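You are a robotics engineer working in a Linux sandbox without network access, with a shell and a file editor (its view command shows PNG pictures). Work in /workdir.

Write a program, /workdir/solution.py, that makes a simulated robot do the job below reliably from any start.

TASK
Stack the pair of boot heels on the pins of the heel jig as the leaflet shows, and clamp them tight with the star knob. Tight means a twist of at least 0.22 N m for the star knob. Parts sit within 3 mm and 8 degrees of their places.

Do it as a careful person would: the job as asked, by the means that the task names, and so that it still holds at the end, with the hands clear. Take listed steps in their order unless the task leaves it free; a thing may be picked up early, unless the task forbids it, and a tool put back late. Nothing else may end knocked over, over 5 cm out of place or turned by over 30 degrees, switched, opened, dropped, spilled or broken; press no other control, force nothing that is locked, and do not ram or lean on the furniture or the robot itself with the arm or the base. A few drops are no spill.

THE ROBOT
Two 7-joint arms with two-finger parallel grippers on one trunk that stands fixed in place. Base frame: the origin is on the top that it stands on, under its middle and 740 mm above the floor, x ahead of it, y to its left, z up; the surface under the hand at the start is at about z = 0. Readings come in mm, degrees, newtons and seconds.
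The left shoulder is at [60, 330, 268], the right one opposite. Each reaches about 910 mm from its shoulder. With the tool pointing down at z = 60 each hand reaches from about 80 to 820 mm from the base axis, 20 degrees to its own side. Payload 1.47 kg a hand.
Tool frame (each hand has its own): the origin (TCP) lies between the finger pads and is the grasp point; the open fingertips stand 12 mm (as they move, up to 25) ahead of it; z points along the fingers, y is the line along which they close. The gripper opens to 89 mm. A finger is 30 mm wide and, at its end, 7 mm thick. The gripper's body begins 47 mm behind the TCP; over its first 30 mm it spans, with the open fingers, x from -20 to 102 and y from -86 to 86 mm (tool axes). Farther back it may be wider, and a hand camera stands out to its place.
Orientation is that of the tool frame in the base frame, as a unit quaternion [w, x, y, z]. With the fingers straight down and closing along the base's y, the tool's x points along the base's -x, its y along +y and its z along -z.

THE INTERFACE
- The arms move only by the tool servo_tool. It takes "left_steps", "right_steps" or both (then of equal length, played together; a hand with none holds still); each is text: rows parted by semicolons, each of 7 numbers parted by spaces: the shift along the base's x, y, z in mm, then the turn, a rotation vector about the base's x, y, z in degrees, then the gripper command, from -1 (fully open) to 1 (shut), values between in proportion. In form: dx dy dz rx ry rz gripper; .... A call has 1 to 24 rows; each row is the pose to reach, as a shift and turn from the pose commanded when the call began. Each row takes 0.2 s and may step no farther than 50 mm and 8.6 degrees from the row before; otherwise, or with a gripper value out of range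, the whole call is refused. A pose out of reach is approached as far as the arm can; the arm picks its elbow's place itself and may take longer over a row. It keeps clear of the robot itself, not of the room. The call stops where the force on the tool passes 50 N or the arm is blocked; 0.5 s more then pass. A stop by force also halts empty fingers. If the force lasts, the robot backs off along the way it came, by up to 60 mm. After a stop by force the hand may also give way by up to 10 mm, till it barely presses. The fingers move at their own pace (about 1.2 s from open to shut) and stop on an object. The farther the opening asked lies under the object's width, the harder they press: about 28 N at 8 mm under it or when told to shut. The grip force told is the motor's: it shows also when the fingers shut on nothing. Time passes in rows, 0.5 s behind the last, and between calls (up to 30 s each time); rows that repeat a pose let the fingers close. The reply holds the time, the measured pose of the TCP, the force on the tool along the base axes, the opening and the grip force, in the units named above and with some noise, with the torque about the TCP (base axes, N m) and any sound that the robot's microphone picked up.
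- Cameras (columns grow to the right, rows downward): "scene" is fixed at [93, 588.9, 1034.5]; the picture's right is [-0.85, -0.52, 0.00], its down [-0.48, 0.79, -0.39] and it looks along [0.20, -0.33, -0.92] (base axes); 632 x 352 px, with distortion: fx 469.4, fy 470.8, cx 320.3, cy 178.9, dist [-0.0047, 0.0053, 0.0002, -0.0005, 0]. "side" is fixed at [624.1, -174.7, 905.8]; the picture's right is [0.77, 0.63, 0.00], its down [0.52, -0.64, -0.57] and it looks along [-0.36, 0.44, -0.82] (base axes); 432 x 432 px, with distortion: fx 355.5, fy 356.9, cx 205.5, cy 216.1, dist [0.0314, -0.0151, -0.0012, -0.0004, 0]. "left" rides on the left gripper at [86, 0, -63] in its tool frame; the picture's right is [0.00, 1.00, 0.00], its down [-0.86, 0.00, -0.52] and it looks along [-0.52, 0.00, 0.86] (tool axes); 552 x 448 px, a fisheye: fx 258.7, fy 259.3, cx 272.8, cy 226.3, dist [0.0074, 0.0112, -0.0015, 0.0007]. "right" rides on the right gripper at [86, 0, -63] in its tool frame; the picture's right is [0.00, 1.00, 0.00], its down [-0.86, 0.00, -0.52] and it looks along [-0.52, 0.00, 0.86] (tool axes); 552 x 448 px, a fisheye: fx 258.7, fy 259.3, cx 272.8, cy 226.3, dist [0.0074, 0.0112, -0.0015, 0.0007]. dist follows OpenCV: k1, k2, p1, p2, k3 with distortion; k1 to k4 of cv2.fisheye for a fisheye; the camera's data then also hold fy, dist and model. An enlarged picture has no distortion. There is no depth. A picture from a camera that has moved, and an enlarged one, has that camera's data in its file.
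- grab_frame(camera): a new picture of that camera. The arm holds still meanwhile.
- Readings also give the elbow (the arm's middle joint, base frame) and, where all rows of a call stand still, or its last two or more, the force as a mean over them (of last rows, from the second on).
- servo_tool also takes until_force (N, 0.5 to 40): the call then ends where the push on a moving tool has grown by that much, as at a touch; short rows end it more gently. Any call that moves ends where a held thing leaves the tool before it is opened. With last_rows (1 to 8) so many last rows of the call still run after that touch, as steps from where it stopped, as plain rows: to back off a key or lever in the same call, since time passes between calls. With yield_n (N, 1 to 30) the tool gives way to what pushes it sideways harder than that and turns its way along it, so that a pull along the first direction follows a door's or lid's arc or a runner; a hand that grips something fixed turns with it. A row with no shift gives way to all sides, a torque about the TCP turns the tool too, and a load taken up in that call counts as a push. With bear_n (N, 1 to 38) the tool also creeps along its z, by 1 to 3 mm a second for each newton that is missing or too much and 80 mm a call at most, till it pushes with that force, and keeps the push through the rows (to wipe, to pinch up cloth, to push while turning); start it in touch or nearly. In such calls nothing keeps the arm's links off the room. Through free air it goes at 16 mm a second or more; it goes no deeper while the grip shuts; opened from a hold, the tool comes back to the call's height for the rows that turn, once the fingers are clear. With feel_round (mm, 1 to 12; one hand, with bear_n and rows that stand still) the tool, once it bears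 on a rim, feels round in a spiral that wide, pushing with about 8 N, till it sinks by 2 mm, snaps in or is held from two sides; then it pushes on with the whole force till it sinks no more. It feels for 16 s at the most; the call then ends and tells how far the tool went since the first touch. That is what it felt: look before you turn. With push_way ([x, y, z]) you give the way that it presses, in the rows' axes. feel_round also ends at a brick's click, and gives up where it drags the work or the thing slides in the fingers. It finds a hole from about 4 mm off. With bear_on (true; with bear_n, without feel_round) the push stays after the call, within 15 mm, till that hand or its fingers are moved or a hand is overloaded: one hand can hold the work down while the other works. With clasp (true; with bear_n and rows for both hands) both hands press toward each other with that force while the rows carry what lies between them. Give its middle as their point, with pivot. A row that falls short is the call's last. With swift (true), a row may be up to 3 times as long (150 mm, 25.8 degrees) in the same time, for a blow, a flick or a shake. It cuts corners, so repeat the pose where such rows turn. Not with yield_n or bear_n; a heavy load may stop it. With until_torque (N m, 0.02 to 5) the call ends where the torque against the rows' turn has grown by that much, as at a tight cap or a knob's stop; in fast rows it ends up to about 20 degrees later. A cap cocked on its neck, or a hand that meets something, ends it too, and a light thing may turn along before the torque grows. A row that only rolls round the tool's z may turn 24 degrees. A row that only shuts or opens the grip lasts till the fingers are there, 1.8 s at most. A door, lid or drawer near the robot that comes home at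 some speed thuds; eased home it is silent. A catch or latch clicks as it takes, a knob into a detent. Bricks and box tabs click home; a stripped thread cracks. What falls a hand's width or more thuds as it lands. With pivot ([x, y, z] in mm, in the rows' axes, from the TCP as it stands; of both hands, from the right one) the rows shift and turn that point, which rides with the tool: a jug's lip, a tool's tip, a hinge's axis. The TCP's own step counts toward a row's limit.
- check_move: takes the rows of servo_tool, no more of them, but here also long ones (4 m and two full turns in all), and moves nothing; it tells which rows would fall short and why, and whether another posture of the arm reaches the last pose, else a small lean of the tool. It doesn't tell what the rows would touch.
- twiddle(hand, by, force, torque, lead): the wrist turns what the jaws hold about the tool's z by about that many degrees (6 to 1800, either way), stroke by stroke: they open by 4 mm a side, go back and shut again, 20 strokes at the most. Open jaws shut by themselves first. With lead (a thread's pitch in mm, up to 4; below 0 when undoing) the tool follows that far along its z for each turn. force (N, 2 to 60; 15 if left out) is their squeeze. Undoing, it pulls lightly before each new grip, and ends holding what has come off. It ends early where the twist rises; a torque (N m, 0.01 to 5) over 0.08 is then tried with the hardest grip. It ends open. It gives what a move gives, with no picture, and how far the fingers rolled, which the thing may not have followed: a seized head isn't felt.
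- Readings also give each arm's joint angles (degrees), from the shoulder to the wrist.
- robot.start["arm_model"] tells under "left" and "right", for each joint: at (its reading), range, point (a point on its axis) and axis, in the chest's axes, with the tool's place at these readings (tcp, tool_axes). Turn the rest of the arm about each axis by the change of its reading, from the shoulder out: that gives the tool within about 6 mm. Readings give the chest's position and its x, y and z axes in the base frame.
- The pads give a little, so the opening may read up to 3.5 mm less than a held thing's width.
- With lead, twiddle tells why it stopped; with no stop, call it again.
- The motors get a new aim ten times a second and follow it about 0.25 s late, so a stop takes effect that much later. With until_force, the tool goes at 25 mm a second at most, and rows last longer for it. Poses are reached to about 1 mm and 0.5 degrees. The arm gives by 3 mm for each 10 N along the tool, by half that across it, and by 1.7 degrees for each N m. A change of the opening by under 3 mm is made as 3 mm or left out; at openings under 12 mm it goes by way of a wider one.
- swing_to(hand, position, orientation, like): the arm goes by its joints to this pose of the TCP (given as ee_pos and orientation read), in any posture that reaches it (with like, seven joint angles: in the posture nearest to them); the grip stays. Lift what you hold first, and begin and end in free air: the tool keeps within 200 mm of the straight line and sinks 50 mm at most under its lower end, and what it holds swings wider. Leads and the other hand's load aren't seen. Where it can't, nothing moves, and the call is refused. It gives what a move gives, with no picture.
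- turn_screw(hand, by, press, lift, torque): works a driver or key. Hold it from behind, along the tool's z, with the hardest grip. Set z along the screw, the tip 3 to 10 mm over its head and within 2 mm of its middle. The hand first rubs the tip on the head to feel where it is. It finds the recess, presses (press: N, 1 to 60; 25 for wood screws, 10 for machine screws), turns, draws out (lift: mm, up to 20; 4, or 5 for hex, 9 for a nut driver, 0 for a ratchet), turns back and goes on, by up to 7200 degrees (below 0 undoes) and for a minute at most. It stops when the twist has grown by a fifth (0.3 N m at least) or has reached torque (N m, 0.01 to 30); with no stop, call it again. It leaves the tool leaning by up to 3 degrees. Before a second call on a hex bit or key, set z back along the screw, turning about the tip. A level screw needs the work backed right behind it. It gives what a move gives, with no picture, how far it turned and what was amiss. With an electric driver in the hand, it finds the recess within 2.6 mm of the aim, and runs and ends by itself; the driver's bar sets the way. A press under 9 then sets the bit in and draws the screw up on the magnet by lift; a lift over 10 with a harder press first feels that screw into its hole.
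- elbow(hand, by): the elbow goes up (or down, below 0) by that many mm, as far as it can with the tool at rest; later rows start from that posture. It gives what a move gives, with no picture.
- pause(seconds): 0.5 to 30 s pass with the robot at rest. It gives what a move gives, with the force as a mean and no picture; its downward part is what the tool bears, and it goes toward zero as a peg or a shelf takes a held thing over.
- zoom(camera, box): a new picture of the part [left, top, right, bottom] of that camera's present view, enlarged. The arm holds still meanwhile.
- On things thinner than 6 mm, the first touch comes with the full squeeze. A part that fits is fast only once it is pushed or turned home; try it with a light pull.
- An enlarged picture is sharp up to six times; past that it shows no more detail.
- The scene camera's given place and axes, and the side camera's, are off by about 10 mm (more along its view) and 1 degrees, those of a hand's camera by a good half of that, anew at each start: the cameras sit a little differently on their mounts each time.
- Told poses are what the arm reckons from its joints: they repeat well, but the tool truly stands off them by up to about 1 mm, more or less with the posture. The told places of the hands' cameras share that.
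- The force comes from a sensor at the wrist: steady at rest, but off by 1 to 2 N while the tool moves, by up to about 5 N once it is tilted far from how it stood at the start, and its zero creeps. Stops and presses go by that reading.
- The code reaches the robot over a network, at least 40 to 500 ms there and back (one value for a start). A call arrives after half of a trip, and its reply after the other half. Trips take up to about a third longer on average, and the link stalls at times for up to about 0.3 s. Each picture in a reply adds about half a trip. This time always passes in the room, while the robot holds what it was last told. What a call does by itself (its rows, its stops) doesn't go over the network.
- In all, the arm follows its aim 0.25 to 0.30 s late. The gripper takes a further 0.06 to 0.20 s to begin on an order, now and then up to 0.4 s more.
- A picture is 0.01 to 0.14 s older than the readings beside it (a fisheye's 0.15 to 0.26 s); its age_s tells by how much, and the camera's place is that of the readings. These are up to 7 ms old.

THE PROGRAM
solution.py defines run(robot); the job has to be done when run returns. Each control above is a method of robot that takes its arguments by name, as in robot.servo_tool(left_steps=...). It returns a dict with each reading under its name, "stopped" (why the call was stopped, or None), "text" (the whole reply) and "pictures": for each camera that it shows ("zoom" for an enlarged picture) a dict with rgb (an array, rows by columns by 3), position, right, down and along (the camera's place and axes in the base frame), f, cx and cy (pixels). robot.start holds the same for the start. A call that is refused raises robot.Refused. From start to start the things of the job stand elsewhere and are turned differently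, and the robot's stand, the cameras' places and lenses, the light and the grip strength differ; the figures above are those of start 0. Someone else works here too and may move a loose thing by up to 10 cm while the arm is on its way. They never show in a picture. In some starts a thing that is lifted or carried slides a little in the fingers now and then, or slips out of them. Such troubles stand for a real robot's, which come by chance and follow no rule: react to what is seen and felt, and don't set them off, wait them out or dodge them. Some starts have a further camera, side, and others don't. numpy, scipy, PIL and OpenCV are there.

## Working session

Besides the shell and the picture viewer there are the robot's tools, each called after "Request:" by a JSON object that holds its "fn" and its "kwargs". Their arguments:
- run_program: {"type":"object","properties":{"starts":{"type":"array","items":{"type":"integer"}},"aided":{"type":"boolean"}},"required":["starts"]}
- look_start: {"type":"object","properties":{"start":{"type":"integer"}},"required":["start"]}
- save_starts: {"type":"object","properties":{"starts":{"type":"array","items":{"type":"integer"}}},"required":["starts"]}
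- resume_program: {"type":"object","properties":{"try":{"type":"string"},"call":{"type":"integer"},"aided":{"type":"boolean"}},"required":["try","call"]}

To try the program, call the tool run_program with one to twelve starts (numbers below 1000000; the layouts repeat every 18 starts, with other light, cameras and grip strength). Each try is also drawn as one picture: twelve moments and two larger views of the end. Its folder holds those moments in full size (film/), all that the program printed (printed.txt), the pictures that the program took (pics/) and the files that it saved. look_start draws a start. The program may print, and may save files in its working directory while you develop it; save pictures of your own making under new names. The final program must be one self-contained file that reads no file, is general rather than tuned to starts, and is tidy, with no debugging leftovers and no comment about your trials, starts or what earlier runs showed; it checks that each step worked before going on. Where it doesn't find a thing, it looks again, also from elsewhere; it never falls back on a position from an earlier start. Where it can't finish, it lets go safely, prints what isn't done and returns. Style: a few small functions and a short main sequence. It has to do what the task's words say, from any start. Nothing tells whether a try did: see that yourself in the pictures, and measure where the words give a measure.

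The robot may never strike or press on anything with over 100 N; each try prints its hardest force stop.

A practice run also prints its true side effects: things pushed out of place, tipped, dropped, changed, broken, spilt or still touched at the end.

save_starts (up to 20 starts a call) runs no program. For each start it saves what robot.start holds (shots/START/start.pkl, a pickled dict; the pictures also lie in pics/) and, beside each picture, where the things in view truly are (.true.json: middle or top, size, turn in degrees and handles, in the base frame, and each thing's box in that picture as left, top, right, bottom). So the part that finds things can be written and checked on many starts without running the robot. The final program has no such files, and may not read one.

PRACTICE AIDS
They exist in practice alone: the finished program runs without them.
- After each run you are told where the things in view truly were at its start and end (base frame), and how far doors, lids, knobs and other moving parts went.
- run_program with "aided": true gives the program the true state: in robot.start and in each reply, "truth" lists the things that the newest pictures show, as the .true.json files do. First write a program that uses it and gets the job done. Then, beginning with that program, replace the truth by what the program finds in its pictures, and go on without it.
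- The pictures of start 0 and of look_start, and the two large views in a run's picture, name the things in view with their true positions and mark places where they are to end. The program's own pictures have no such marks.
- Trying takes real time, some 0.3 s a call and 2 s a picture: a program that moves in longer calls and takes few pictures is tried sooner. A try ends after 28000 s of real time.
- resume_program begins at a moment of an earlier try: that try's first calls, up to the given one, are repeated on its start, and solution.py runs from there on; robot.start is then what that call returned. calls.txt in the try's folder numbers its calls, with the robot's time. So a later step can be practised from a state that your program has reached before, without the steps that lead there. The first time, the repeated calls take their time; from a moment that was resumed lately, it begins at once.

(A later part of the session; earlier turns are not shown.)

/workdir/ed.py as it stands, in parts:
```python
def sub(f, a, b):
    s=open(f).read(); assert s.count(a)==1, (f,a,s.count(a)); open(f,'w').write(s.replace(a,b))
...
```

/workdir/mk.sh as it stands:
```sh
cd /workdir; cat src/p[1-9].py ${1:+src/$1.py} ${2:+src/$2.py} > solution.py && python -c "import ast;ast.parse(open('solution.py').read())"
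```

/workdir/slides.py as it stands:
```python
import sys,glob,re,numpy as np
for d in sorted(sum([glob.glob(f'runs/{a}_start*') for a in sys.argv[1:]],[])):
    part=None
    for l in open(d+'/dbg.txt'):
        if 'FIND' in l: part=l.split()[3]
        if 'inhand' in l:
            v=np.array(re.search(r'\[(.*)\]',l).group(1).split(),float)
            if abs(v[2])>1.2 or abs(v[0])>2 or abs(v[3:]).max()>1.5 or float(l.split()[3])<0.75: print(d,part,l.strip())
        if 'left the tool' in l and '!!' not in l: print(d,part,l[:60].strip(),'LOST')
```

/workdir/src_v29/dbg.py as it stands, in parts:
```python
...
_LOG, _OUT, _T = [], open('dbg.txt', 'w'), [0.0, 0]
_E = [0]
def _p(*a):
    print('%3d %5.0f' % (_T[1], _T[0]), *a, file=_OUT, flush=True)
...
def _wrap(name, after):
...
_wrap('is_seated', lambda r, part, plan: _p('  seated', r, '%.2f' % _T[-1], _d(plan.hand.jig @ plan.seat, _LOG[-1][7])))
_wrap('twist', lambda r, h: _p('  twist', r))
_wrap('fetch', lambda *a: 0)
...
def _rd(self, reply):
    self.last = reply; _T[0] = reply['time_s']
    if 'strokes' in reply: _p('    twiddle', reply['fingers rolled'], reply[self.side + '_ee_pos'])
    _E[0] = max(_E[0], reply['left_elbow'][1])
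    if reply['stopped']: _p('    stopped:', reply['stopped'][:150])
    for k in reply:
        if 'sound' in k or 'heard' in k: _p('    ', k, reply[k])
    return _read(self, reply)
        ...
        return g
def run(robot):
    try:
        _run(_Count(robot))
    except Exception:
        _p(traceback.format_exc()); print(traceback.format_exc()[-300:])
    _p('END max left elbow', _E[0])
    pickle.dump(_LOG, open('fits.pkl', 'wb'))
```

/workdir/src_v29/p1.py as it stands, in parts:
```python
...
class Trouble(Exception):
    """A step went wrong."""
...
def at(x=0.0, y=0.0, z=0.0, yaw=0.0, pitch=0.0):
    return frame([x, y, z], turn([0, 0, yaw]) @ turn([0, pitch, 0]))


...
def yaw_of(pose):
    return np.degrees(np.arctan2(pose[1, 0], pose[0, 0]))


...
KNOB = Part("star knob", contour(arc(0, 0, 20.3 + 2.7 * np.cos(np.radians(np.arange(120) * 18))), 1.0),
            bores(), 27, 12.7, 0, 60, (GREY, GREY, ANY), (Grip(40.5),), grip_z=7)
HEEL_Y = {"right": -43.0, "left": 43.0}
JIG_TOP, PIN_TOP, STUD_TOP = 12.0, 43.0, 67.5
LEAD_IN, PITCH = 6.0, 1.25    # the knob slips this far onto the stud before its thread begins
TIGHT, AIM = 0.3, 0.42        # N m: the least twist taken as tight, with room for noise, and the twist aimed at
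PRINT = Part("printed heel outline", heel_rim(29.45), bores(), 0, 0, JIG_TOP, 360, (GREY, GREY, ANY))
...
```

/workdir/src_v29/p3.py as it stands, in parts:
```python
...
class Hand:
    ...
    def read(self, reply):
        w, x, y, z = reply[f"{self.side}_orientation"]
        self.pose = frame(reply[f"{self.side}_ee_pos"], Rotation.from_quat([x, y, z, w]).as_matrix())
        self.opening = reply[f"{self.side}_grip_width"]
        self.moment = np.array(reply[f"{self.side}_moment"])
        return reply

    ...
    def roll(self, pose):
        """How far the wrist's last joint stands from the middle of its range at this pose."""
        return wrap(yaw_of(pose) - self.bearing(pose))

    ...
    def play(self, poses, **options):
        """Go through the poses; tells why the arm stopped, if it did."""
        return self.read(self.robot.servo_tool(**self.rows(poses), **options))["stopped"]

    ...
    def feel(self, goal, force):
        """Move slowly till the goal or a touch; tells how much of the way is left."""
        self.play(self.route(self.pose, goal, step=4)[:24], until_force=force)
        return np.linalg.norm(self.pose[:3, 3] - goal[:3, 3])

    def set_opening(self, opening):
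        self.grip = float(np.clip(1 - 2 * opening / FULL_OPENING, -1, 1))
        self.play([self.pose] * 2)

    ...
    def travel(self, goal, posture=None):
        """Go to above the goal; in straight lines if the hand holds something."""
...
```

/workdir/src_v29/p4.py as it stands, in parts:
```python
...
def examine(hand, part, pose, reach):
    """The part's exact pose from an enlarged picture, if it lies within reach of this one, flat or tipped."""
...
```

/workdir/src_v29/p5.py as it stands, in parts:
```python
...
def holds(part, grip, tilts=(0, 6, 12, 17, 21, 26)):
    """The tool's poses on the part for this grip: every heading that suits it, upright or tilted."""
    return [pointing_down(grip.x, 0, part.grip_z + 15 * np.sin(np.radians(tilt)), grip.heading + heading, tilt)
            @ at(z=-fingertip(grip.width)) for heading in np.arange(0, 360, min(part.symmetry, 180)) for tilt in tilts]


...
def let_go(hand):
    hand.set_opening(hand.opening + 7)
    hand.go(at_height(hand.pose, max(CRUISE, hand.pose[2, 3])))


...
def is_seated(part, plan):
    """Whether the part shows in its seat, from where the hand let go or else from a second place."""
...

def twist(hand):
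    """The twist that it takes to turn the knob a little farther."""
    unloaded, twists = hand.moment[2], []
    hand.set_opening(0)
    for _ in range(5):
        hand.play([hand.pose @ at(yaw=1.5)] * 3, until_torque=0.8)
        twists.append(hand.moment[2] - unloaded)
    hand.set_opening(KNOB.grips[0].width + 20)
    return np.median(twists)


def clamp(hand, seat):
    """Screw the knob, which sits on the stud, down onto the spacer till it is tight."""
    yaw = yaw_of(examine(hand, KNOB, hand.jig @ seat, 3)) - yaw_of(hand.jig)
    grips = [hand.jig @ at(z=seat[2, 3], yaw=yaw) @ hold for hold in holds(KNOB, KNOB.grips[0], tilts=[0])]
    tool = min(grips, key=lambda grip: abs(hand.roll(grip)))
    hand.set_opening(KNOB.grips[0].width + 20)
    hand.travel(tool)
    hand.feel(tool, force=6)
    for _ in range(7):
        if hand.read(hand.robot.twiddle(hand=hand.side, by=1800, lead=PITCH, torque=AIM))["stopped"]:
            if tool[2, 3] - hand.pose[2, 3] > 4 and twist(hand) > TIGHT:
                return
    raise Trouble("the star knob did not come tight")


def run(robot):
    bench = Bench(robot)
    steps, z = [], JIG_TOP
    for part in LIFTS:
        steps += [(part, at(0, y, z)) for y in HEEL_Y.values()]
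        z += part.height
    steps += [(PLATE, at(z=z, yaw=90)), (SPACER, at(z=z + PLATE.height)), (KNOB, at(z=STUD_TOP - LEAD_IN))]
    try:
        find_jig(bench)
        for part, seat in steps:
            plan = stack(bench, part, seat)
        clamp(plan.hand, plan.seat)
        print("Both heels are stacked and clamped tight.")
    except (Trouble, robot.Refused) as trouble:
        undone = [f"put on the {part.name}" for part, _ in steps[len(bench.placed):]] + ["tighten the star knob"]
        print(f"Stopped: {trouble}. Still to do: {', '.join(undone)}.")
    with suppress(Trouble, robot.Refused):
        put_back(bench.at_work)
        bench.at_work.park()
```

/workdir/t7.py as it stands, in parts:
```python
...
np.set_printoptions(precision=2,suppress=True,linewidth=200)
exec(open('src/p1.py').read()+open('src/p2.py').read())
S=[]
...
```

View /workdir/v/a.png

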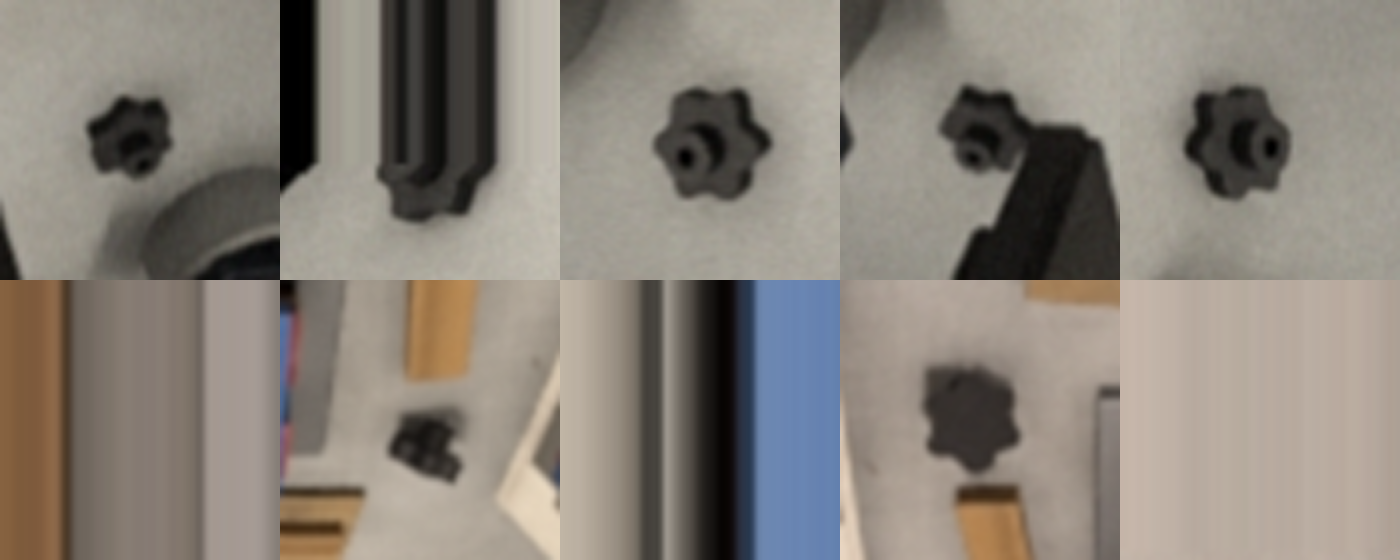

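```bash
cd /workdir; python - <<'EOF'
from ed import *
s=open('src/p5.py').read()
a=s.index('def twist(hand):'); b=s.index('def run(robot):')
s=s[:a]+'''def tighten(hand):
    """Turn the knob on in small steps till it resists enough; tells whether it does."""
    unloaded, twists = hand.moment[2], []
    hand.set_opening(0)
    while len(twists) < 5 or np.median(twists[-5:]) < TIGHT and len(twists) < 25:
        hand.play([hand.pose @ at(yaw=1.5)] * 3, until_torque=0.8)
        twists.append(hand.moment[2] - unloaded)
    hand.set_opening(hand.opening + 20)
    return np.median(twists[-5:]) >= TIGHT


def clamp(plan):
    """Screw the knob, which sits on the stud, down onto the spacer till it is tight."""
    hand, grip = plan.hand, KNOB.grips[0]
    yaw = yaw_of(examine(hand, KNOB, hand.jig @ plan.seat, 3)) - yaw_of(hand.jig)
    knob = hand.jig @ at(z=plan.seat[2, 3], yaw=yaw)
    hold = min(holds(KNOB, grip, tilts=[0]), key=lambda hold: abs(hand.roll(knob @ hold)))
    hand.set_opening(grip.width + 20)
    hand.travel(knob @ hold)
    hand.feel(knob @ hold, force=6)
    for _ in range(7):
        if hand.read(hand.robot.twiddle(hand=hand.side, by=1800, lead=PITCH, torque=AIM))["stopped"] and tighten(hand):
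            break
    else:
        raise Trouble("the star knob did not come tight")
    yaw = yaw_of(np.linalg.inv(hand.jig) @ hand.pose @ np.linalg.inv(hold))
    let_go(hand)
    if not is_seated(KNOB, plan._replace(hold=hold, seat=at(z=SPACER_TOP, yaw=yaw))):
        raise Trouble("the star knob is stiff, but does not show down on the spacer")


'''+s[b:]
s=s.replace("clamp(plan.hand, plan.seat)","clamp(plan)")
open('src/p5.py','w').write(s)
sub('src/p1.py',"JIG_TOP, PIN_TOP, STUD_TOP = 12.0, 43.0, 67.5","JIG_TOP, PIN_TOP, SPACER_TOP, STUD_TOP = 12.0, 43.0, 55.0, 67.5")
sub('src/p1.py',"TIGHT, AIM = 0.3, 0.42        # N m: the least twist taken as tight, with room for noise, and the twist aimed at","TIGHT = 0.42                  # N m: the twist aimed at; well over the 0.22 asked for, as its reading is noisy")
sub('src/p5.py',"torque=AIM","torque=TIGHT")
sub('src/resume.py',"clamp(plan.hand, plan.seat)","clamp(plan)")
sub('src/dbg.py',"_wrap('twist', lambda r, h: _p('  twist', r))","_wrap('tighten', lambda r, h: _p('  TWIST', r, np.array(_M[-30:])[::-1][:next(k for k, m in enumerate(_M[::-1]) if m > 50)][::-1]))")
sub('src/dbg.py',"_E = [0]","_E, _M = [0], []")
sub('src/dbg.py',"    if 'strokes' in reply: _p(","    if 'strokes' in reply: _M.append(99)\n    _M.append(reply[self.side + '_moment'][2])\n    if 'strokes' in reply: _p(")
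EOF
sed -i 's/|twi|/|TWIST|/' sm.sh; sh mk.sh dbg; grep -h 'inhand\|  jig' runs/029_*/dbg.txt | awk '{print $3, $4}' | sort | uniq -c | awk '{printf "%s:%s×%s ",$2,$3,$1}'; grep -h '  jig' runs/029_*/dbg.txt | tr -d '[]' | awk '{if ($5*$5+$6*$6>2.2) print}' | head -20
```

```text
inhand:0.79×1 inhand:0.80×1 inhand:0.83×2 inhand:0.84×2 inhand:0.86×2 inhand:0.87×4 inhand:0.88×7 inhand:0.89×1 inhand:0.90×4 inhand:0.91×1 inhand:0.92×2 inhand:0.93×4 inhand:0.94×2 inhand:0.95×14 inhand:0.96×18 inhand:0.97×13 inhand:0.98×22 inhand:0.99×28 inhand:1.00×4 jig:0.53×1 jig:0.54×1 jig:0.55×2 jig:0.56×3 jig:0.57×3 jig:0.58×4 jig:0.59×1 jig:0.60×3 jig:0.62×1 jig:0.66×1 jig:0.70×1 jig:0.72×1 jig:0.73×1 jig:0.74×1 jig:0.75×1 jig:0.76×7 jig:0.77×4 jig:0.78×8 jig:0.79×3 jig:0.80×5 jig:0.81×7 jig:0.82×4 jig:0.83×4 jig:0.84×11 jig:0.85×8 jig:0.86×4 jig:0.87×3 jig:0.88×8 jig:0.89×6 jig:0.90×5 jig:0.91×3 jig:0.92×2 jig:0.93×1 jig:0.94×2 jig:0.97×1 jig:0.98×5 jig:0.99×6 378   572   jig 0.55  1.67 -0.5   0.96  0.    0.    0.58
343   464   jig 0.58 1.51 0.46 1.12 0.   0.   0.03
438   566   jig 0.55  1.62  0.89  1.45  0.    0.   -0.3 
```

Request:
{"fn": "run_program", "kwargs": {"starts": [48,49,50,51,52,53]}}

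```text
start 48: the program ran to its end; ended at 718 s after 395 calls; force stops 0; side effects: none; picture: runs/030_start48/film.png
truly, at the start (base frame, mm): rubber top piece middle [367.0, 276.0, 25.0], turned -90.0 degrees; rubber top piece middle [258.0, -274.0, 25.0], turned -92.0 degrees; dark leather lift middle [280.0, 179.0, 24.0], turned -84.0 degrees; dark leather lift middle [265.0, -182.0, 24.0], turned -95.0 degrees; pale leather lift middle [275.0, 270.0, 24.0], turned -87.0 degrees; pale leather lift middle [349.0, -281.0, 24.0], turned -95.0 degrees; fibre seat lift middle [372.0, 184.0, 24.0], turned -87.0 degrees; fibre seat lift middle [356.0, -190.0, 24.0], turned -98.0 degrees; press plate middle [421.0, 25.0, 18.0], turned -86.0 degrees; brass spacer middle [535.0, -247.0, 5.0], turned -167.0 degrees; star knob middle [475.0, -322.0, 14.0], turned -144.0 degrees; lift board middle [323.0, 227.0, 11.0], turned -87.0 degrees; heel leaflet middle [596.0, 37.0, 133.0], turned -93.0 degrees; wooden block middle [421.0, 25.0, 7.0], turned -86.0 degrees; lift board middle [307.0, -232.0, 11.0], turned -95.0 degrees
truly, at the end (base frame, mm): rubber top piece middle [319.0, 33.0, 16.0], turned -90.0 degrees; rubber top piece middle [319.0, -53.0, 15.0], turned -90.0 degrees; dark leather lift middle [318.0, 33.0, 22.0], turned -90.0 degrees; dark leather lift middle [319.0, -53.0, 22.0], turned -90.0 degrees; pale leather lift middle [318.0, 33.0, 28.0], turned -90.0 degrees; pale leather lift middle [318.0, -53.0, 28.0], turned -90.0 degrees; fibre seat lift middle [318.0, 33.0, 34.0], turned -90.0 degrees; fibre seat lift middle [318.0, -53.0, 34.0], turned -90.0 degrees; press plate middle [318.0, -10.0, 41.0], turned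 -90.0 degrees; brass spacer middle [318.0, -11.0, 50.0], turned 105.0 degrees; star knob middle [318.0, -10.0, 68.0], turned -11.0 degrees
Both heels are stacked and clamped tight.

start 49: the program ran to its end; ended at 730 s after 412 calls; force stops 0; side effects: none; picture: runs/030_start49/film.png
truly, at the start (base frame, mm): rubber top piece middle [313.0, 333.0, 25.0], turned -91.0 degrees; rubber top piece middle [220.0, -257.0, 25.0], turned -84.0 degrees; dark leather lift middle [224.0, 238.0, 24.0], turned -85.0 degrees; dark leather lift middle [215.0, -166.0, 24.0], turned -87.0 degrees; pale leather lift middle [221.0, 330.0, 24.0], turned -88.0 degrees; pale leather lift middle [312.0, -253.0, 24.0], turned -87.0 degrees; fibre seat lift middle [316.0, 241.0, 24.0], turned -88.0 degrees; fibre seat lift middle [307.0, -161.0, 24.0], turned -90.0 degrees; press plate middle [373.0, 78.0, 18.0], turned -95.0 degrees; brass spacer middle [194.0, -64.0, 5.0], turned 50.0 degrees; star knob middle [384.0, -48.0, 14.0], turned -56.0 degrees; heel leaflet middle [575.0, 8.0, 133.0], turned -87.0 degrees; wooden block middle [373.0, 78.0, 7.0], turned -95.0 degrees; lift board middle [268.0, 286.0, 11.0], turned -88.0 degrees
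truly, at the end (base frame, mm): rubber top piece middle [269.0, 83.0, 16.0], turned -90.0 degrees; rubber top piece middle [269.0, -3.0, 15.0], turned -90.0 degrees; dark leather lift middle [269.0, 83.0, 22.0], turned -90.0 degrees; dark leather lift middle [269.0, -3.0, 22.0], turned -90.0 degrees; pale leather lift middle [268.0, 82.0, 28.0], turned -90.0 degrees; pale leather lift middle [269.0, -3.0, 28.0], turned -90.0 degrees; fibre seat lift middle [268.0, 83.0, 34.0], turned -90.0 degrees; fibre seat lift middle [268.0, -3.0, 34.0], turned -90.0 degrees; press plate middle [268.0, 40.0, 41.0], turned -90.0 degrees; brass spacer middle [269.0, 40.0, 50.0], turned 30.0 degrees; star knob middle [268.0, 40.0, 68.0], turned -128.0 degrees
Both heels are stacked and clamped tight.

start 50: the program ran to its end; ended at 674 s after 384 calls; force stops 0; side effects: none; picture: runs/030_start50/film.png
truly, at the start (base frame, mm): rubber top piece middle [207.0, 210.0, 25.0], turned -79.0 degrees; rubber top piece middle [249.0, -340.0, 25.0], turned -88.0 degrees; dark leather lift middle [140.0, 98.0, 24.0], turned -73.0 degrees; dark leather lift middle [251.0, -248.0, 24.0], turned -91.0 degrees; pale leather lift middle [118.0, 187.0, 24.0], turned -76.0 degrees; pale leather lift middle [340.0, -342.0, 24.0], turned -91.0 degrees; fibre seat lift middle [229.0, 120.0, 24.0], turned -76.0 degrees; fibre seat lift middle [342.0, -250.0, 24.0], turned -94.0 degrees; press plate middle [367.0, -29.0, 18.0], turned -89.0 degrees; brass spacer middle [92.0, -52.0, 5.0], turned -138.0 degrees; star knob middle [369.0, -148.0, 14.0], turned 14.0 degrees; heel leaflet middle [579.0, -90.0, 133.0], turned -88.0 degrees; wooden block middle [367.0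, -29.0, 7.0], turned -89.0 degrees; lift board middle [295.0, -295.0, 11.0], turned -91.0 degrees; lift board middle [173.0, 154.0, 11.0], turned -76.0 degrees
truly, at the end (base frame, mm): rubber top piece middle [269.0, -17.0, 16.0], turned -90.0 degrees; rubber top piece middle [269.0, -103.0, 15.0], turned -90.0 degrees; dark leather lift middle [269.0, -17.0, 22.0], turned -90.0 degrees; dark leather lift middle [269.0, -103.0, 22.0], turned -90.0 degrees; pale leather lift middle [268.0, -17.0, 28.0], turned -90.0 degrees; pale leather lift middle [269.0, -103.0, 28.0], turned -90.0 degrees; fibre seat lift middle [268.0, -17.0, 34.0], turned -90.0 degrees; fibre seat lift middle [268.0, -103.0, 34.0], turned -90.0 degrees; press plate middle [268.0, -60.0, 41.0], turned -90.0 degrees; brass spacer middle [269.0, -60.0, 50.0], turned -174.0 degrees; star knob middle [268.0, -60.0, 68.0], turned -71.0 degrees
Both heels are stacked and clamped tight.

start 51: the program ran to its end; ended at 686 s after 387 calls; force stops 0; side effects: none; picture: runs/030_start51/film.png
truly, at the start (base frame, mm): rubber top piece middle [324.0, 294.0, 25.0], turned -104.0 degrees; rubber top piece middle [291.0, -278.0, 25.0], turned -94.0 degrees; dark leather lift middle [216.0, 221.0, 24.0], turned -98.0 degrees; dark leather lift middle [303.0, -187.0, 24.0], turned -97.0 degrees; pale leather lift middle [234.0, 311.0, 24.0], turned -101.0 degrees; pale leather lift middle [382.0, -290.0, 24.0], turned -97.0 degrees; fibre seat lift middle [306.0, 204.0, 24.0], turned -101.0 degrees; fibre seat lift middle [393.0, -199.0, 24.0], turned -100.0 degrees; press plate middle [446.0, -39.0, 18.0], turned -110.0 degrees; brass spacer middle [420.0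, 191.0, 5.0], turned 64.0 degrees; star knob middle [209.0, 46.0, 14.0], turned -140.0 degrees; heel leaflet middle [618.0, 14.0, 133.0], turned -87.0 degrees; wooden block middle [446.0, -39.0, 7.0], turned -110.0 degrees; lift board middle [342.0, -239.0, 11.0], turned -97.0 degrees; lift board middle [270.0, 258.0, 11.0], turned -101.0 degrees
truly, at the end (base frame, mm): rubber top piece middle [319.0, 33.0, 16.0], turned -90.0 degrees; rubber top piece middle [319.0, -53.0, 15.0], turned -90.0 degrees; dark leather lift middle [319.0, 33.0, 22.0], turned -91.0 degrees; dark leather lift middle [319.0, -53.0, 22.0], turned -90.0 degrees; pale leather lift middle [318.0, 33.0, 28.0], turned -91.0 degrees; pale leather lift middle [318.0, -53.0, 28.0], turned -89.0 degrees; fibre seat lift middle [318.0, 33.0, 34.0], turned -90.0 degrees; fibre seat lift middle [318.0, -53.0, 34.0], turned -89.0 degrees; press plate middle [318.0, -10.0, 41.0], turned -90.0 degrees; brass spacer middle [318.0, -9.0, 50.0], turned 60.0 degrees; star knob middle [318.0, -10.0, 68.0], turned -127.0 degrees
Both heels are stacked and clamped tight.

start 52: the program ran to its end; ended at 827 s after 380 calls; force stops 0; side effects: none; picture: runs/030_start52/film.png
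truly, at the start (base frame, mm): rubber top piece middle [313.0, 256.0, 25.0], turned -122.0 degrees; rubber top piece middle [249.0, -305.0, 25.0], turned -77.0 degrees; dark leather lift middle [188.0, 220.0, 24.0], turned -116.0 degrees; dark leather lift middle [233.0, -214.0, 24.0], turned -80.0 degrees; pale leather lift middle [232.0, 300.0, 24.0], turned -119.0 degrees; pale leather lift middle [339.0, -289.0, 24.0], turned -80.0 degrees; fibre seat lift middle [269.0, 176.0, 24.0], turned -119.0 degrees; fibre seat lift middle [323.0, -198.0, 24.0], turned -83.0 degrees; press plate middle [442.0, 108.0, 18.0], turned -96.0 degrees; brass spacer middle [242.0, -103.0, 5.0], turned 71.0 degrees; star knob middle [438.0, -132.0, 14.0], turned 14.0 degrees; heel leaflet middle [618.0, -29.0, 133.0], turned -93.0 degrees; wooden block middle [442.0, 108.0, 7.0], turned -96.0 degrees; lift board middle [286.0, -251.0, 11.0], turned -80.0 degrees; lift board middle [250.0, 238.0, 11.0], turned -119.0 degrees
truly, at the end (base frame, mm): rubber top piece middle [319.0, 33.0, 16.0], turned -90.0 degrees; rubber top piece middle [319.0, -53.0, 15.0], turned -90.0 degrees; dark leather lift middle [319.0, 33.0, 22.0], turned -90.0 degrees; dark leather lift middle [319.0, -53.0, 22.0], turned -90.0 degrees; pale leather lift middle [318.0, 33.0, 28.0], turned -90.0 degrees; pale leather lift middle [318.0, -54.0, 28.0], turned -90.0 degrees; fibre seat lift middle [318.0, 33.0, 34.0], turned -90.0 degrees; fibre seat lift middle [318.0, -53.0, 34.0], turned -90.0 degrees; press plate middle [318.0, -9.0, 41.0], turned -90.0 degrees; brass spacer middle [319.0, -10.0, 50.0], turned 76.0 degrees; star knob middle [318.0, -10.0, 68.0], turned -152.0 degrees
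Both heels are stacked and clamped tight.

start 53: the program ran to its end; ended at 705 s after 374 calls; force stops 0; side effects: none; picture: runs/030_start53/film.png
truly, at the start (base frame, mm): rubber top piece middle [290.0, 264.0, 25.0], turned -82.0 degrees; rubber top piece middle [262.0, -305.0, 25.0], turned -78.0 degrees; dark leather lift middle [217.0, 156.0, 24.0], turned -76.0 degrees; dark leather lift middle [248.0, -214.0, 24.0], turned -81.0 degrees; pale leather lift middle [199.0, 246.0, 24.0], turned -79.0 degrees; pale leather lift middle [353.0, -291.0, 24.0], turned -81.0 degrees; fibre seat lift middle [306.0, 173.0, 24.0], turned -79.0 degrees; fibre seat lift middle [339.0, -200.0, 24.0], turned -84.0 degrees; press plate middle [438.0, 4.0, 18.0], turned -110.0 degrees; brass spacer middle [140.0, -84.0, 5.0], turned 8.0 degrees; star knob middle [465.0, -134.0, 14.0], turned 45.0 degrees; heel leaflet middle [626.0, -29.0, 133.0], turned -91.0 degrees; wooden block middle [438.0, 4.0, 7.0], turned -110.0 degrees; lift board middle [252.0, 210.0, 11.0], turned -79.0 degrees; lift board middle [300.0, -252.0, 11.0], turned -81.0 degrees
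truly, at the end (base frame, mm): rubber top piece middle [319.0, 33.0, 16.0], turned -90.0 degrees; rubber top piece middle [319.0, -53.0, 15.0], turned -90.0 degrees; dark leather lift middle [319.0, 33.0, 22.0], turned -90.0 degrees; dark leather lift middle [319.0, -53.0, 22.0], turned -90.0 degrees; pale leather lift middle [319.0, 33.0, 28.0], turned -90.0 degrees; pale leather lift middle [318.0, -53.0, 28.0], turned -90.0 degrees; fibre seat lift middle [318.0, 33.0, 34.0], turned -90.0 degrees; fibre seat lift middle [318.0, -53.0, 34.0], turned -90.0 degrees; press plate middle [318.0, -11.0, 41.0], turned -90.0 degrees; brass spacer middle [318.0, -11.0, 50.0], turned -5.0 degrees; star knob middle [318.0, -10.0, 68.0], turned -132.0 degrees
Both heels are stacked and clamped tight.
```

```bash
cd /workdir; grep -h -A1 'TWIST' runs/030_*/dbg.txt | cut -c10-200; python slides.py 030 | cut -c1-120
```

```text
   TWIST True [-0.02 -0.05  0.36  0.35  0.15  0.19  0.5   0.63  0.49 -0.02]
   seated True 0.89 [ 0.18 -0.25 -0.45 -0.37  0.15  1.26]

   TWIST True [-0.01 -0.02  0.35  0.64  0.45  0.47  0.57 -0.01]
   seated True 0.89 [ 0.05  0.15 -0.49  0.66 -0.16  1.3 ]

   TWIST True [0.   0.01 0.34 0.35 0.57 0.43 0.48 0.  ]
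   seated True 0.92 [ 0.47  0.62 -0.31  0.8  -0.39  1.56]

   TWIST True [ 0.   -0.01  0.33  0.45  0.57  0.52  0.53 -0.01]
   seated True 0.87 [ 0.26 -0.38 -0.41 -0.23 -0.54  1.04]

   TWIST True [0.   0.06 0.35 0.34 0.37 0.36 0.47 0.62 0.26 0.34 0.5  0.  ]
   seated True 0.96 [-0.3   0.55 -0.07  0.71  0.42  1.65]

   TWIST True [-0.01 -0.16  0.37  0.65  0.61  0.66  0.63 -0.01]
   seated True 0.90 [-0.11  0.68 -0.78  0.01  0.44  1.37]
runs/030_start51 star 355   482   inhand 0.94 [ 2.33 -0.61  0.23 -0.8  -1.08 -0.39] w 40.0
runs/030_start52 rubber 45    88   inhand 0.98 [-3.19 -0.86 -0.51 -0.23 -2.44 -0.17] w 49.9
runs/030_start53 star 342   495   inhand 0.80 [ 1.04 -0.55 -2.66  0.12 -0.62  0.79] w 40.1
```

```bash
cd /workdir && sh mk.sh && wc solution.py && cat solution.py | sed -n 1,330p
```

```text
  963  5824 45995 solution.py
"""Stack two boot heels on the heel jig and clamp them with the star knob.

Lengths are in mm, angles in degrees. A pose is a 4 x 4 matrix in the base frame.
A part's own frame lies in the middle of its underside.
"""
from collections import namedtuple
from contextlib import suppress
from dataclasses import dataclass
from itertools import combinations

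import cv2
import numpy as np
from scipy import fft
from scipy.ndimage import gaussian_filter1d, maximum_filter
from scipy.optimize import least_squares
from scipy.spatial.transform import Rotation


class Trouble(Exception):
    """A step went wrong."""


class Missing(Trouble):
    """A thing shows nowhere, so that trying again is of no use."""


# ---------------------------------------------------------------- poses

def turn(rotation_vector):
    return Rotation.from_rotvec(rotation_vector, degrees=True).as_matrix()


def turn_between(a, b):
    """The rotation vector, in base axes, that takes pose a's axes to pose b's."""
    return Rotation.from_matrix(b[:3, :3] @ a[:3, :3].T).as_rotvec(degrees=True)


def frame(position, axes):
    pose = np.eye(4)
    pose[:3, :3], pose[:3, 3] = axes, position
    return pose


def at(x=0.0, y=0.0, z=0.0, yaw=0.0, pitch=0.0):
    return frame([x, y, z], turn([0, 0, yaw]) @ turn([0, pitch, 0]))


def pointing_down(x, y, z, heading, tilt=0.0):
    """A pose of the tool. The hand's camera stands out towards the heading, and a tilt leans it that way."""
    return at(x, y, z, heading, tilt) @ np.diag([1.0, -1, -1, 1])


def nudged(pose, step):
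    """The pose after a shift and a turn (six numbers) along its own axes."""
    return pose @ frame(step[:3], turn(step[3:6]))


def at_height(pose, z):
    return at(z=z - pose[2, 3]) @ pose


def levelled(pose, z):
    return at(pose[0, 3], pose[1, 3], z, yaw_of(pose))


def carry(pose, points):
    return np.asarray(points, float) @ pose[:3, :3].T + pose[:3, 3]


def yaw_of(pose):
    return np.degrees(np.arctan2(pose[1, 0], pose[0, 0]))


def lean_of(pose):
    return np.degrees(np.arccos(min(1.0, abs(pose[2, 2]))))


def apart(a, b):
    """The level distance between two poses."""
    return np.linalg.norm(a[:2, 3] - b[:2, 3])


def wrap(angle, period=360.0):
    return (angle + period / 2) % period - period / 2


# ---------------------------------------------------------------- shapes

def contour(corners, spacing=1.5):
    """Evenly spaced points round a polygon, with their outward normals (rows: x, y, nx, ny)."""
    corners = np.vstack([corners, corners[:1]])
    sides = np.diff(corners, axis=0)
    lengths = np.linalg.norm(sides, axis=1)
    run = np.r_[0, np.cumsum(lengths)]
    along = np.arange(spacing / 2, run[-1], spacing)
    k = np.searchsorted(run, along) - 1
    way = sides[k] / lengths[k, None]
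    return np.c_[corners[k] + way * (along - run[k])[:, None], way[:, 1], -way[:, 0]]


def arc(x, y, radius, start=0, end=357, count=120):
    angle = np.radians(np.linspace(start, end, count))
    return np.c_[x + radius * np.cos(angle), y + radius * np.sin(angle)]


def heel_rim(half):
    """A heel's outline: round at the back, its straight breast towards +x."""
    breast = [[29, 1 - half], [31, 3 - half], [31, half - 3], [29, half - 1]]
    return contour(np.vstack([arc(-3, 0, half, 90, 270), breast]))


def bores(*circles):
    return np.vstack([np.zeros((0, 4))] + [contour(arc(*c), 1.0) for c in circles])


Grip = namedtuple("Grip", "width x heading", defaults=(0, 0))    # x: where along the part the fingers take it


@dataclass(frozen=True, eq=False)
class Part:
    name: str
    rim: np.ndarray       # the outline of its top face
    holes: np.ndarray
    height: float
    wall: float           # how far its side reaches down from the top face
    rest: float           # the height of its underside where it is laid out
    symmetry: float       # it looks the same after this turn
    colour: tuple         # ranges of log(red / green), log(green / blue) and log(light) against the table
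    grips: tuple = ()     # the first is the usual one; the others serve where it has no room
    grip_z: float = 0.0   # how far down the fingers reach
    give: float = 0.0     # the share of its width by which a grip may narrow it


def lift(name, half, height, colour, give=0.0):
    """A layer of the heel. It is taken close to its breast, where the fingers pass the jig's stud."""
    return Part(name, heel_rim(half), bores((-14, 0, 2.9), (14, 0, 2.9)), height, height, 21, 360, colour,
                (Grip(2 * half - 1, 22.5), Grip(half + 33, 14 - half / 2, 90)), grip_z=-4, give=give)


ANY, GREY = (-9, 9), (-0.13, 0.13)
LIFTS = (lift("rubber top piece", 26.5, 7, (GREY, GREY, (-9, -0.55)), give=0.05),
         lift("dark leather lift", 27.0, 6, ((0.26, 0.6), (0.05, 0.5), (-9, -0.1))),
         lift("pale leather lift", 27.5, 6, ((0.06, 0.26), (0.18, 0.55), (-0.6, 9))),
         lift("fibre seat lift", 28.0, 6, ((0.6, 1.6), (-0.1, 0.5), ANY)))
PLATE = Part("press plate", contour(np.array([[78, -26], [78, 26], [-78, 26], [-78, -26]]), 2.5),
             bores((0, 0, 4.8), *[(x, y, 3.6) for x in (-43, 43) for y in (-14, 14)]),
             8, 8, 14, 180, ((-1, -0.12), (-1, -0.12), ANY), tuple(Grip(52, x) for x in (0, -60, 60)), grip_z=-6)
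SPACER = Part("brass spacer", contour(arc(0, 0, 12), 1.0), bores((0, 0, 4.5)),
              10, 10, 0, 30, ((-0.1, 0.45), (0.2, 2), ANY), (Grip(24),), grip_z=1)
KNOB = Part("star knob", contour(arc(0, 0, 20.3 + 2.7 * np.cos(np.radians(np.arange(120) * 18))), 1.0),
            bores(), 27, 12.7, 0, 60, (GREY, GREY, ANY), (Grip(40.5),), grip_z=7)

HEEL_Y = {"right": -43.0, "left": 43.0}
JIG_TOP, PIN_TOP, SPACER_TOP, STUD_TOP = 12.0, 43.0, 55.0, 67.5
LEAD_IN, PITCH = 6.0, 1.25    # the knob slips this far onto the stud before its thread begins
TIGHT = 0.42                  # N m: the twist aimed at; well over the 0.22 asked for, as its reading is noisy
PRINT = Part("printed heel outline", heel_rim(29.45), bores(), 0, 0, JIG_TOP, 360, (GREY, GREY, ANY))
JIG = Part("heel jig", np.vstack([PRINT.rim + [0, y, 0, 0] for y in HEEL_Y.values()]), bores(),
           0, 0, JIG_TOP, 360, (GREY, GREY, (-0.6, 9)))


# ---------------------------------------------------------------- seeing

Sighting = namedtuple("Sighting", "score pose view")


def best_first(sightings):
    return sorted(sightings, key=lambda sighting: -sighting.score)


class View:
    """A picture and the camera that took it. mount corrects the camera's told place."""

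    def __init__(self, picture, mount=np.zeros(6), tool=None, opening=None):
        self.lens, self.mount, self.tool, self.opening = picture, mount, tool, opening
        self.told = frame(picture["position"], np.c_[picture["right"], picture["down"], picture["along"]])
        self.image = np.log(picture["rgb"].astype(np.float32) + 6)

    @property
    def eye(self):
        return nudged(self.told, self.mount)[:3, 3]

    def pixels(self, points, mount=None):
        camera, lens = nudged(self.told, self.mount if mount is None else mount), self.lens
        local = (points - camera[:3, 3]) @ camera[:3, :3]
        ray = local[..., :2] / np.maximum(local[..., 2:], 1e-3)
        r = np.linalg.norm(ray, axis=-1, keepdims=True) + 1e-9
        if lens.get("model") == "fisheye":
            angle = np.arctan(r)
            ray = ray * angle * np.polyval([*lens["dist"][::-1], 1], angle ** 2) / r
        elif "dist" in lens:
            ray = ray * np.polyval([*lens["dist"][1::-1], 1], np.minimum(r, 1.2) ** 2)
        return ray * [lens["f"], lens.get("fy", lens["f"])] + [lens["cx"] - 0.5, lens["cy"] - 0.5]

    def shows(self, points):
        """Which points lie in the picture and clear of the fingers."""
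        pixel = self.pixels(points)
        inside = ((pixel > 3) & (pixel < np.array(self.image.shape[1::-1]) - 4)).all(-1)
        if self.lens.get("model") == "fisheye":
            inside &= np.linalg.norm(pixel - [self.lens["cx"], self.lens["cy"]], axis=-1) < 1.05 * self.lens["f"]
        if self.tool is not None:
            covered = np.zeros(self.image.shape[:2], np.uint8)
            for box in finger_boxes(self.opening, margin=1.0):
                corners = self.pixels(carry(self.tool, box)).clip(-9999, 9999)
                cv2.fillConvexPoly(covered, cv2.convexHull(corners.round().astype(np.int32)), 1)
            inside &= sample(covered, pixel) == 0
        return inside


def fingertip(opening):
    """How far the fingertips stand ahead of the TCP; they swing on links."""
    return np.sqrt(54 ** 2 - (opening / 2 - 9.5) ** 2) - 28.8


def finger_boxes(opening, margin):
    """The corners of each finger's pad and knuckle in the tool frame."""
    tip, face = fingertip(opening), opening / 2
    spans = [((face - margin, face + 9 + margin), (tip - 45, tip + margin)),
             ((face + 3, face + 15 + margin), (tip - 45, tip - 7)),
             ((face - 3, face + 45), (tip - 75, tip - 40))]
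    return [[[x, sign * y, z] for x in (-15 - margin, 15 + margin) for y in ys for z in zs]
            for sign in (-1, 1) for ys, zs in spans]


def sample(image, pixels):
    grid = pixels.reshape(-1, pixels.shape[-2], 2).astype(np.float32)
    values = cv2.remap(image, grid, None, cv2.INTER_LINEAR, borderMode=cv2.BORDER_REPLICATE)
    return values.reshape(pixels.shape[:-1] + image.shape[2:])


def edge_field(image, blur):
    """The edges' directions as doubled angles, of length near one where an edge is clear."""
    smooth = cv2.GaussianBlur(image, (0, 0), 0.8)
    gx, gy = (cv2.Sobel(smooth, cv2.CV_32F, *order, scale=1 / 8) for order in ((1, 0), (0, 1)))
    field = np.dstack([(gx * gx - gy * gy).mean(2), (2 * gx * gy).mean(2), (gx * gx + gy * gy).mean(2)])
    field = field[..., :2] / (field[..., 2:] + 0.025 ** 2)
    return cv2.GaussianBlur(field, (0, 0), blur)


def doubled(normals):
    x, y = normals[..., 0], normals[..., 1]
    return np.stack([x * x - y * y, 2 * x * y], -1)


def colour_of(logs):
    return np.concatenate([-np.diff(logs, axis=-1), logs.mean(-1, keepdims=True)], -1)


def table_colour(view):
    """The commonest colour among the picture's lighter pixels."""
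    colours = colour_of(view.image[::4, ::4].reshape(-1, 3))
    colours = colours[colours[:, 2] > np.percentile(colours[:, 2], 35)]
    grey = np.median(colours, 0)
    for width in (0.12, 0.08, 0.05):
        grey = np.median(colours[np.linalg.norm(colours[:, :2] - grey[:2], axis=1) < width], 0)
    return grey


def ring(part, pose, margin, z):
    """Points that run round the part, at a margin outside its rim and at height z on it."""
    return carry(pose, np.c_[part.rim[:, :2] + margin * part.rim[:, 2:], np.full(len(part.rim), z)])


def stands_out(view, part, pose):
    """Whether the part's top differs from what lies round it, as the inside of a printed outline does not."""
    inside, outside = (sample(view.image, view.pixels(ring(part, pose, side, part.height))) for side in (-2.5, 2.5))
    return np.percentile(np.linalg.norm(inside - outside, axis=1), 35) > 0.2


def has_colour(view, part, pose, grey):
    """Whether most of the part's top face has its colour."""
    inside = np.hstack([ring(part, pose, margin, part.height) for margin in (-3, -5.5)]).reshape(-1, 3)
    colours = colour_of(sample(view.image, view.pixels(inside)))
    sectors = np.array([np.median(sector, 0) for sector in np.array_split(colours - grey, 6)])
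    low, high = np.array(part.colour).T
    return ((low < sectors) & (sectors < high)).all(1).sum() >= 4


def spot(view, part, z, area, cell=2.0):
    """Where the part's shape and colour show, lying flat at height z in area (x0, y0, x1, y1)."""
    xs, ys = np.arange(area[0], area[2], cell), np.arange(area[1], area[3], cell)
    ground = np.dstack([*np.meshgrid(xs, ys), np.full((len(ys), len(xs)), z + part.height)])
    field = edge_field(sample(view.image, view.pixels(ground)), 0.7) * view.shows(ground)[..., None]
    radius = np.linalg.norm(part.rim[:, :2], axis=1).max() / cell
    size = [fft.next_fast_len(n + int(radius) + 2) for n in field.shape[:2]]
    spectrum = fft.fft2((field @ [1, 1j]).astype(np.complex64), size)
    yaws, scores = np.arange(0, part.symmetry, min(15, 90 / radius)), []
    edges = np.vstack([part.rim, part.holes, part.holes]) if part is SPACER else part.rim
    for yaw in yaws:
        axes = turn([0, 0, yaw])[:2, :2]
        cells = (edges[:, :2] @ axes.T / cell).round().astype(int)
        kernel = np.zeros(size, np.complex64)
        np.add.at(kernel, (cells[:, 1], cells[:, 0]), doubled(edges[:, 2:] @ axes.T) @ [1, 1j] / len(cells))
        scores.append(fft.ifft2(spectrum * fft.fft2(kernel).conj()).real[:len(ys), :len(xs)].copy())
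    best, which, grey = np.max(scores, 0), np.argmax(scores, 0), table_colour(view)
    peaks = np.argwhere((best == maximum_filter(best, int(min(radius, 30 / cell)))) & (best > 0.35))
    found = [Sighting(best[r, c], at(xs[c], ys[r], z, yaws[which[r, c]]), view) for r, c in peaks]
    return best_first(s for s in found if has_colour(view, part, s.pose, grey))


def visible_edges(view, pieces, pose):
    """Points and directions, in the pose's frame, along the edges of pieces (part, offset) that show."""
    points, ways, printed = [], [], []
    for part, offset in pieces:
        eye = carry(np.linalg.inv(pose @ offset), view.eye)
        sight = eye - np.c_[part.rim[:, :2], np.full(len(part.rim), part.height)]
        facing = (sight[:, :2] * part.rim[:, 2:]).sum(1) / sight[:, 2] * part.wall > 1.5
        for curve, z in ((part.rim, part.height), (part.holes, part.height),
                         (part.rim[facing], part.height - part.wall)):
            points.append(carry(offset, np.c_[curve[:, :2], np.full(len(curve), z)]))
            ways.append(np.c_[-curve[:, 3], curve[:, 2], np.zeros(len(curve))] @ offset[:3, :3].T)
            printed += [part.wall == 0] * len(curve)
    points, ways = np.vstack(points), np.vstack(ways)
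    keep = view.shows(carry(pose, points))
    if keep.sum() < 20:
        raise Trouble(f"the {pieces[0][0].name} is out of view")
    return points[keep], ways[keep], np.array(printed)[keep]


def project_edges(view, pose, points, ways):
    """The edge points' pixels, their normals in the picture, and the pixels to a millimetre."""
    pixel = view.pixels(carry(pose, points))
    way = view.pixels(carry(pose, points + 0.1 * ways)) - pixel
    normal = way[:, ::-1] * [1, -1] / (np.linalg.norm(way, axis=1, keepdims=True) + 1e-9)
    return pixel, normal, 10 * np.percentile(np.linalg.norm(way, axis=1), 80)


def match_edges(view, pieces, pose, reach):
    """For each edge point, the pixel of the clearest edge (or printed line) within reach of it."""
    points, ways, printed = visible_edges(view, pieces, pose)
```

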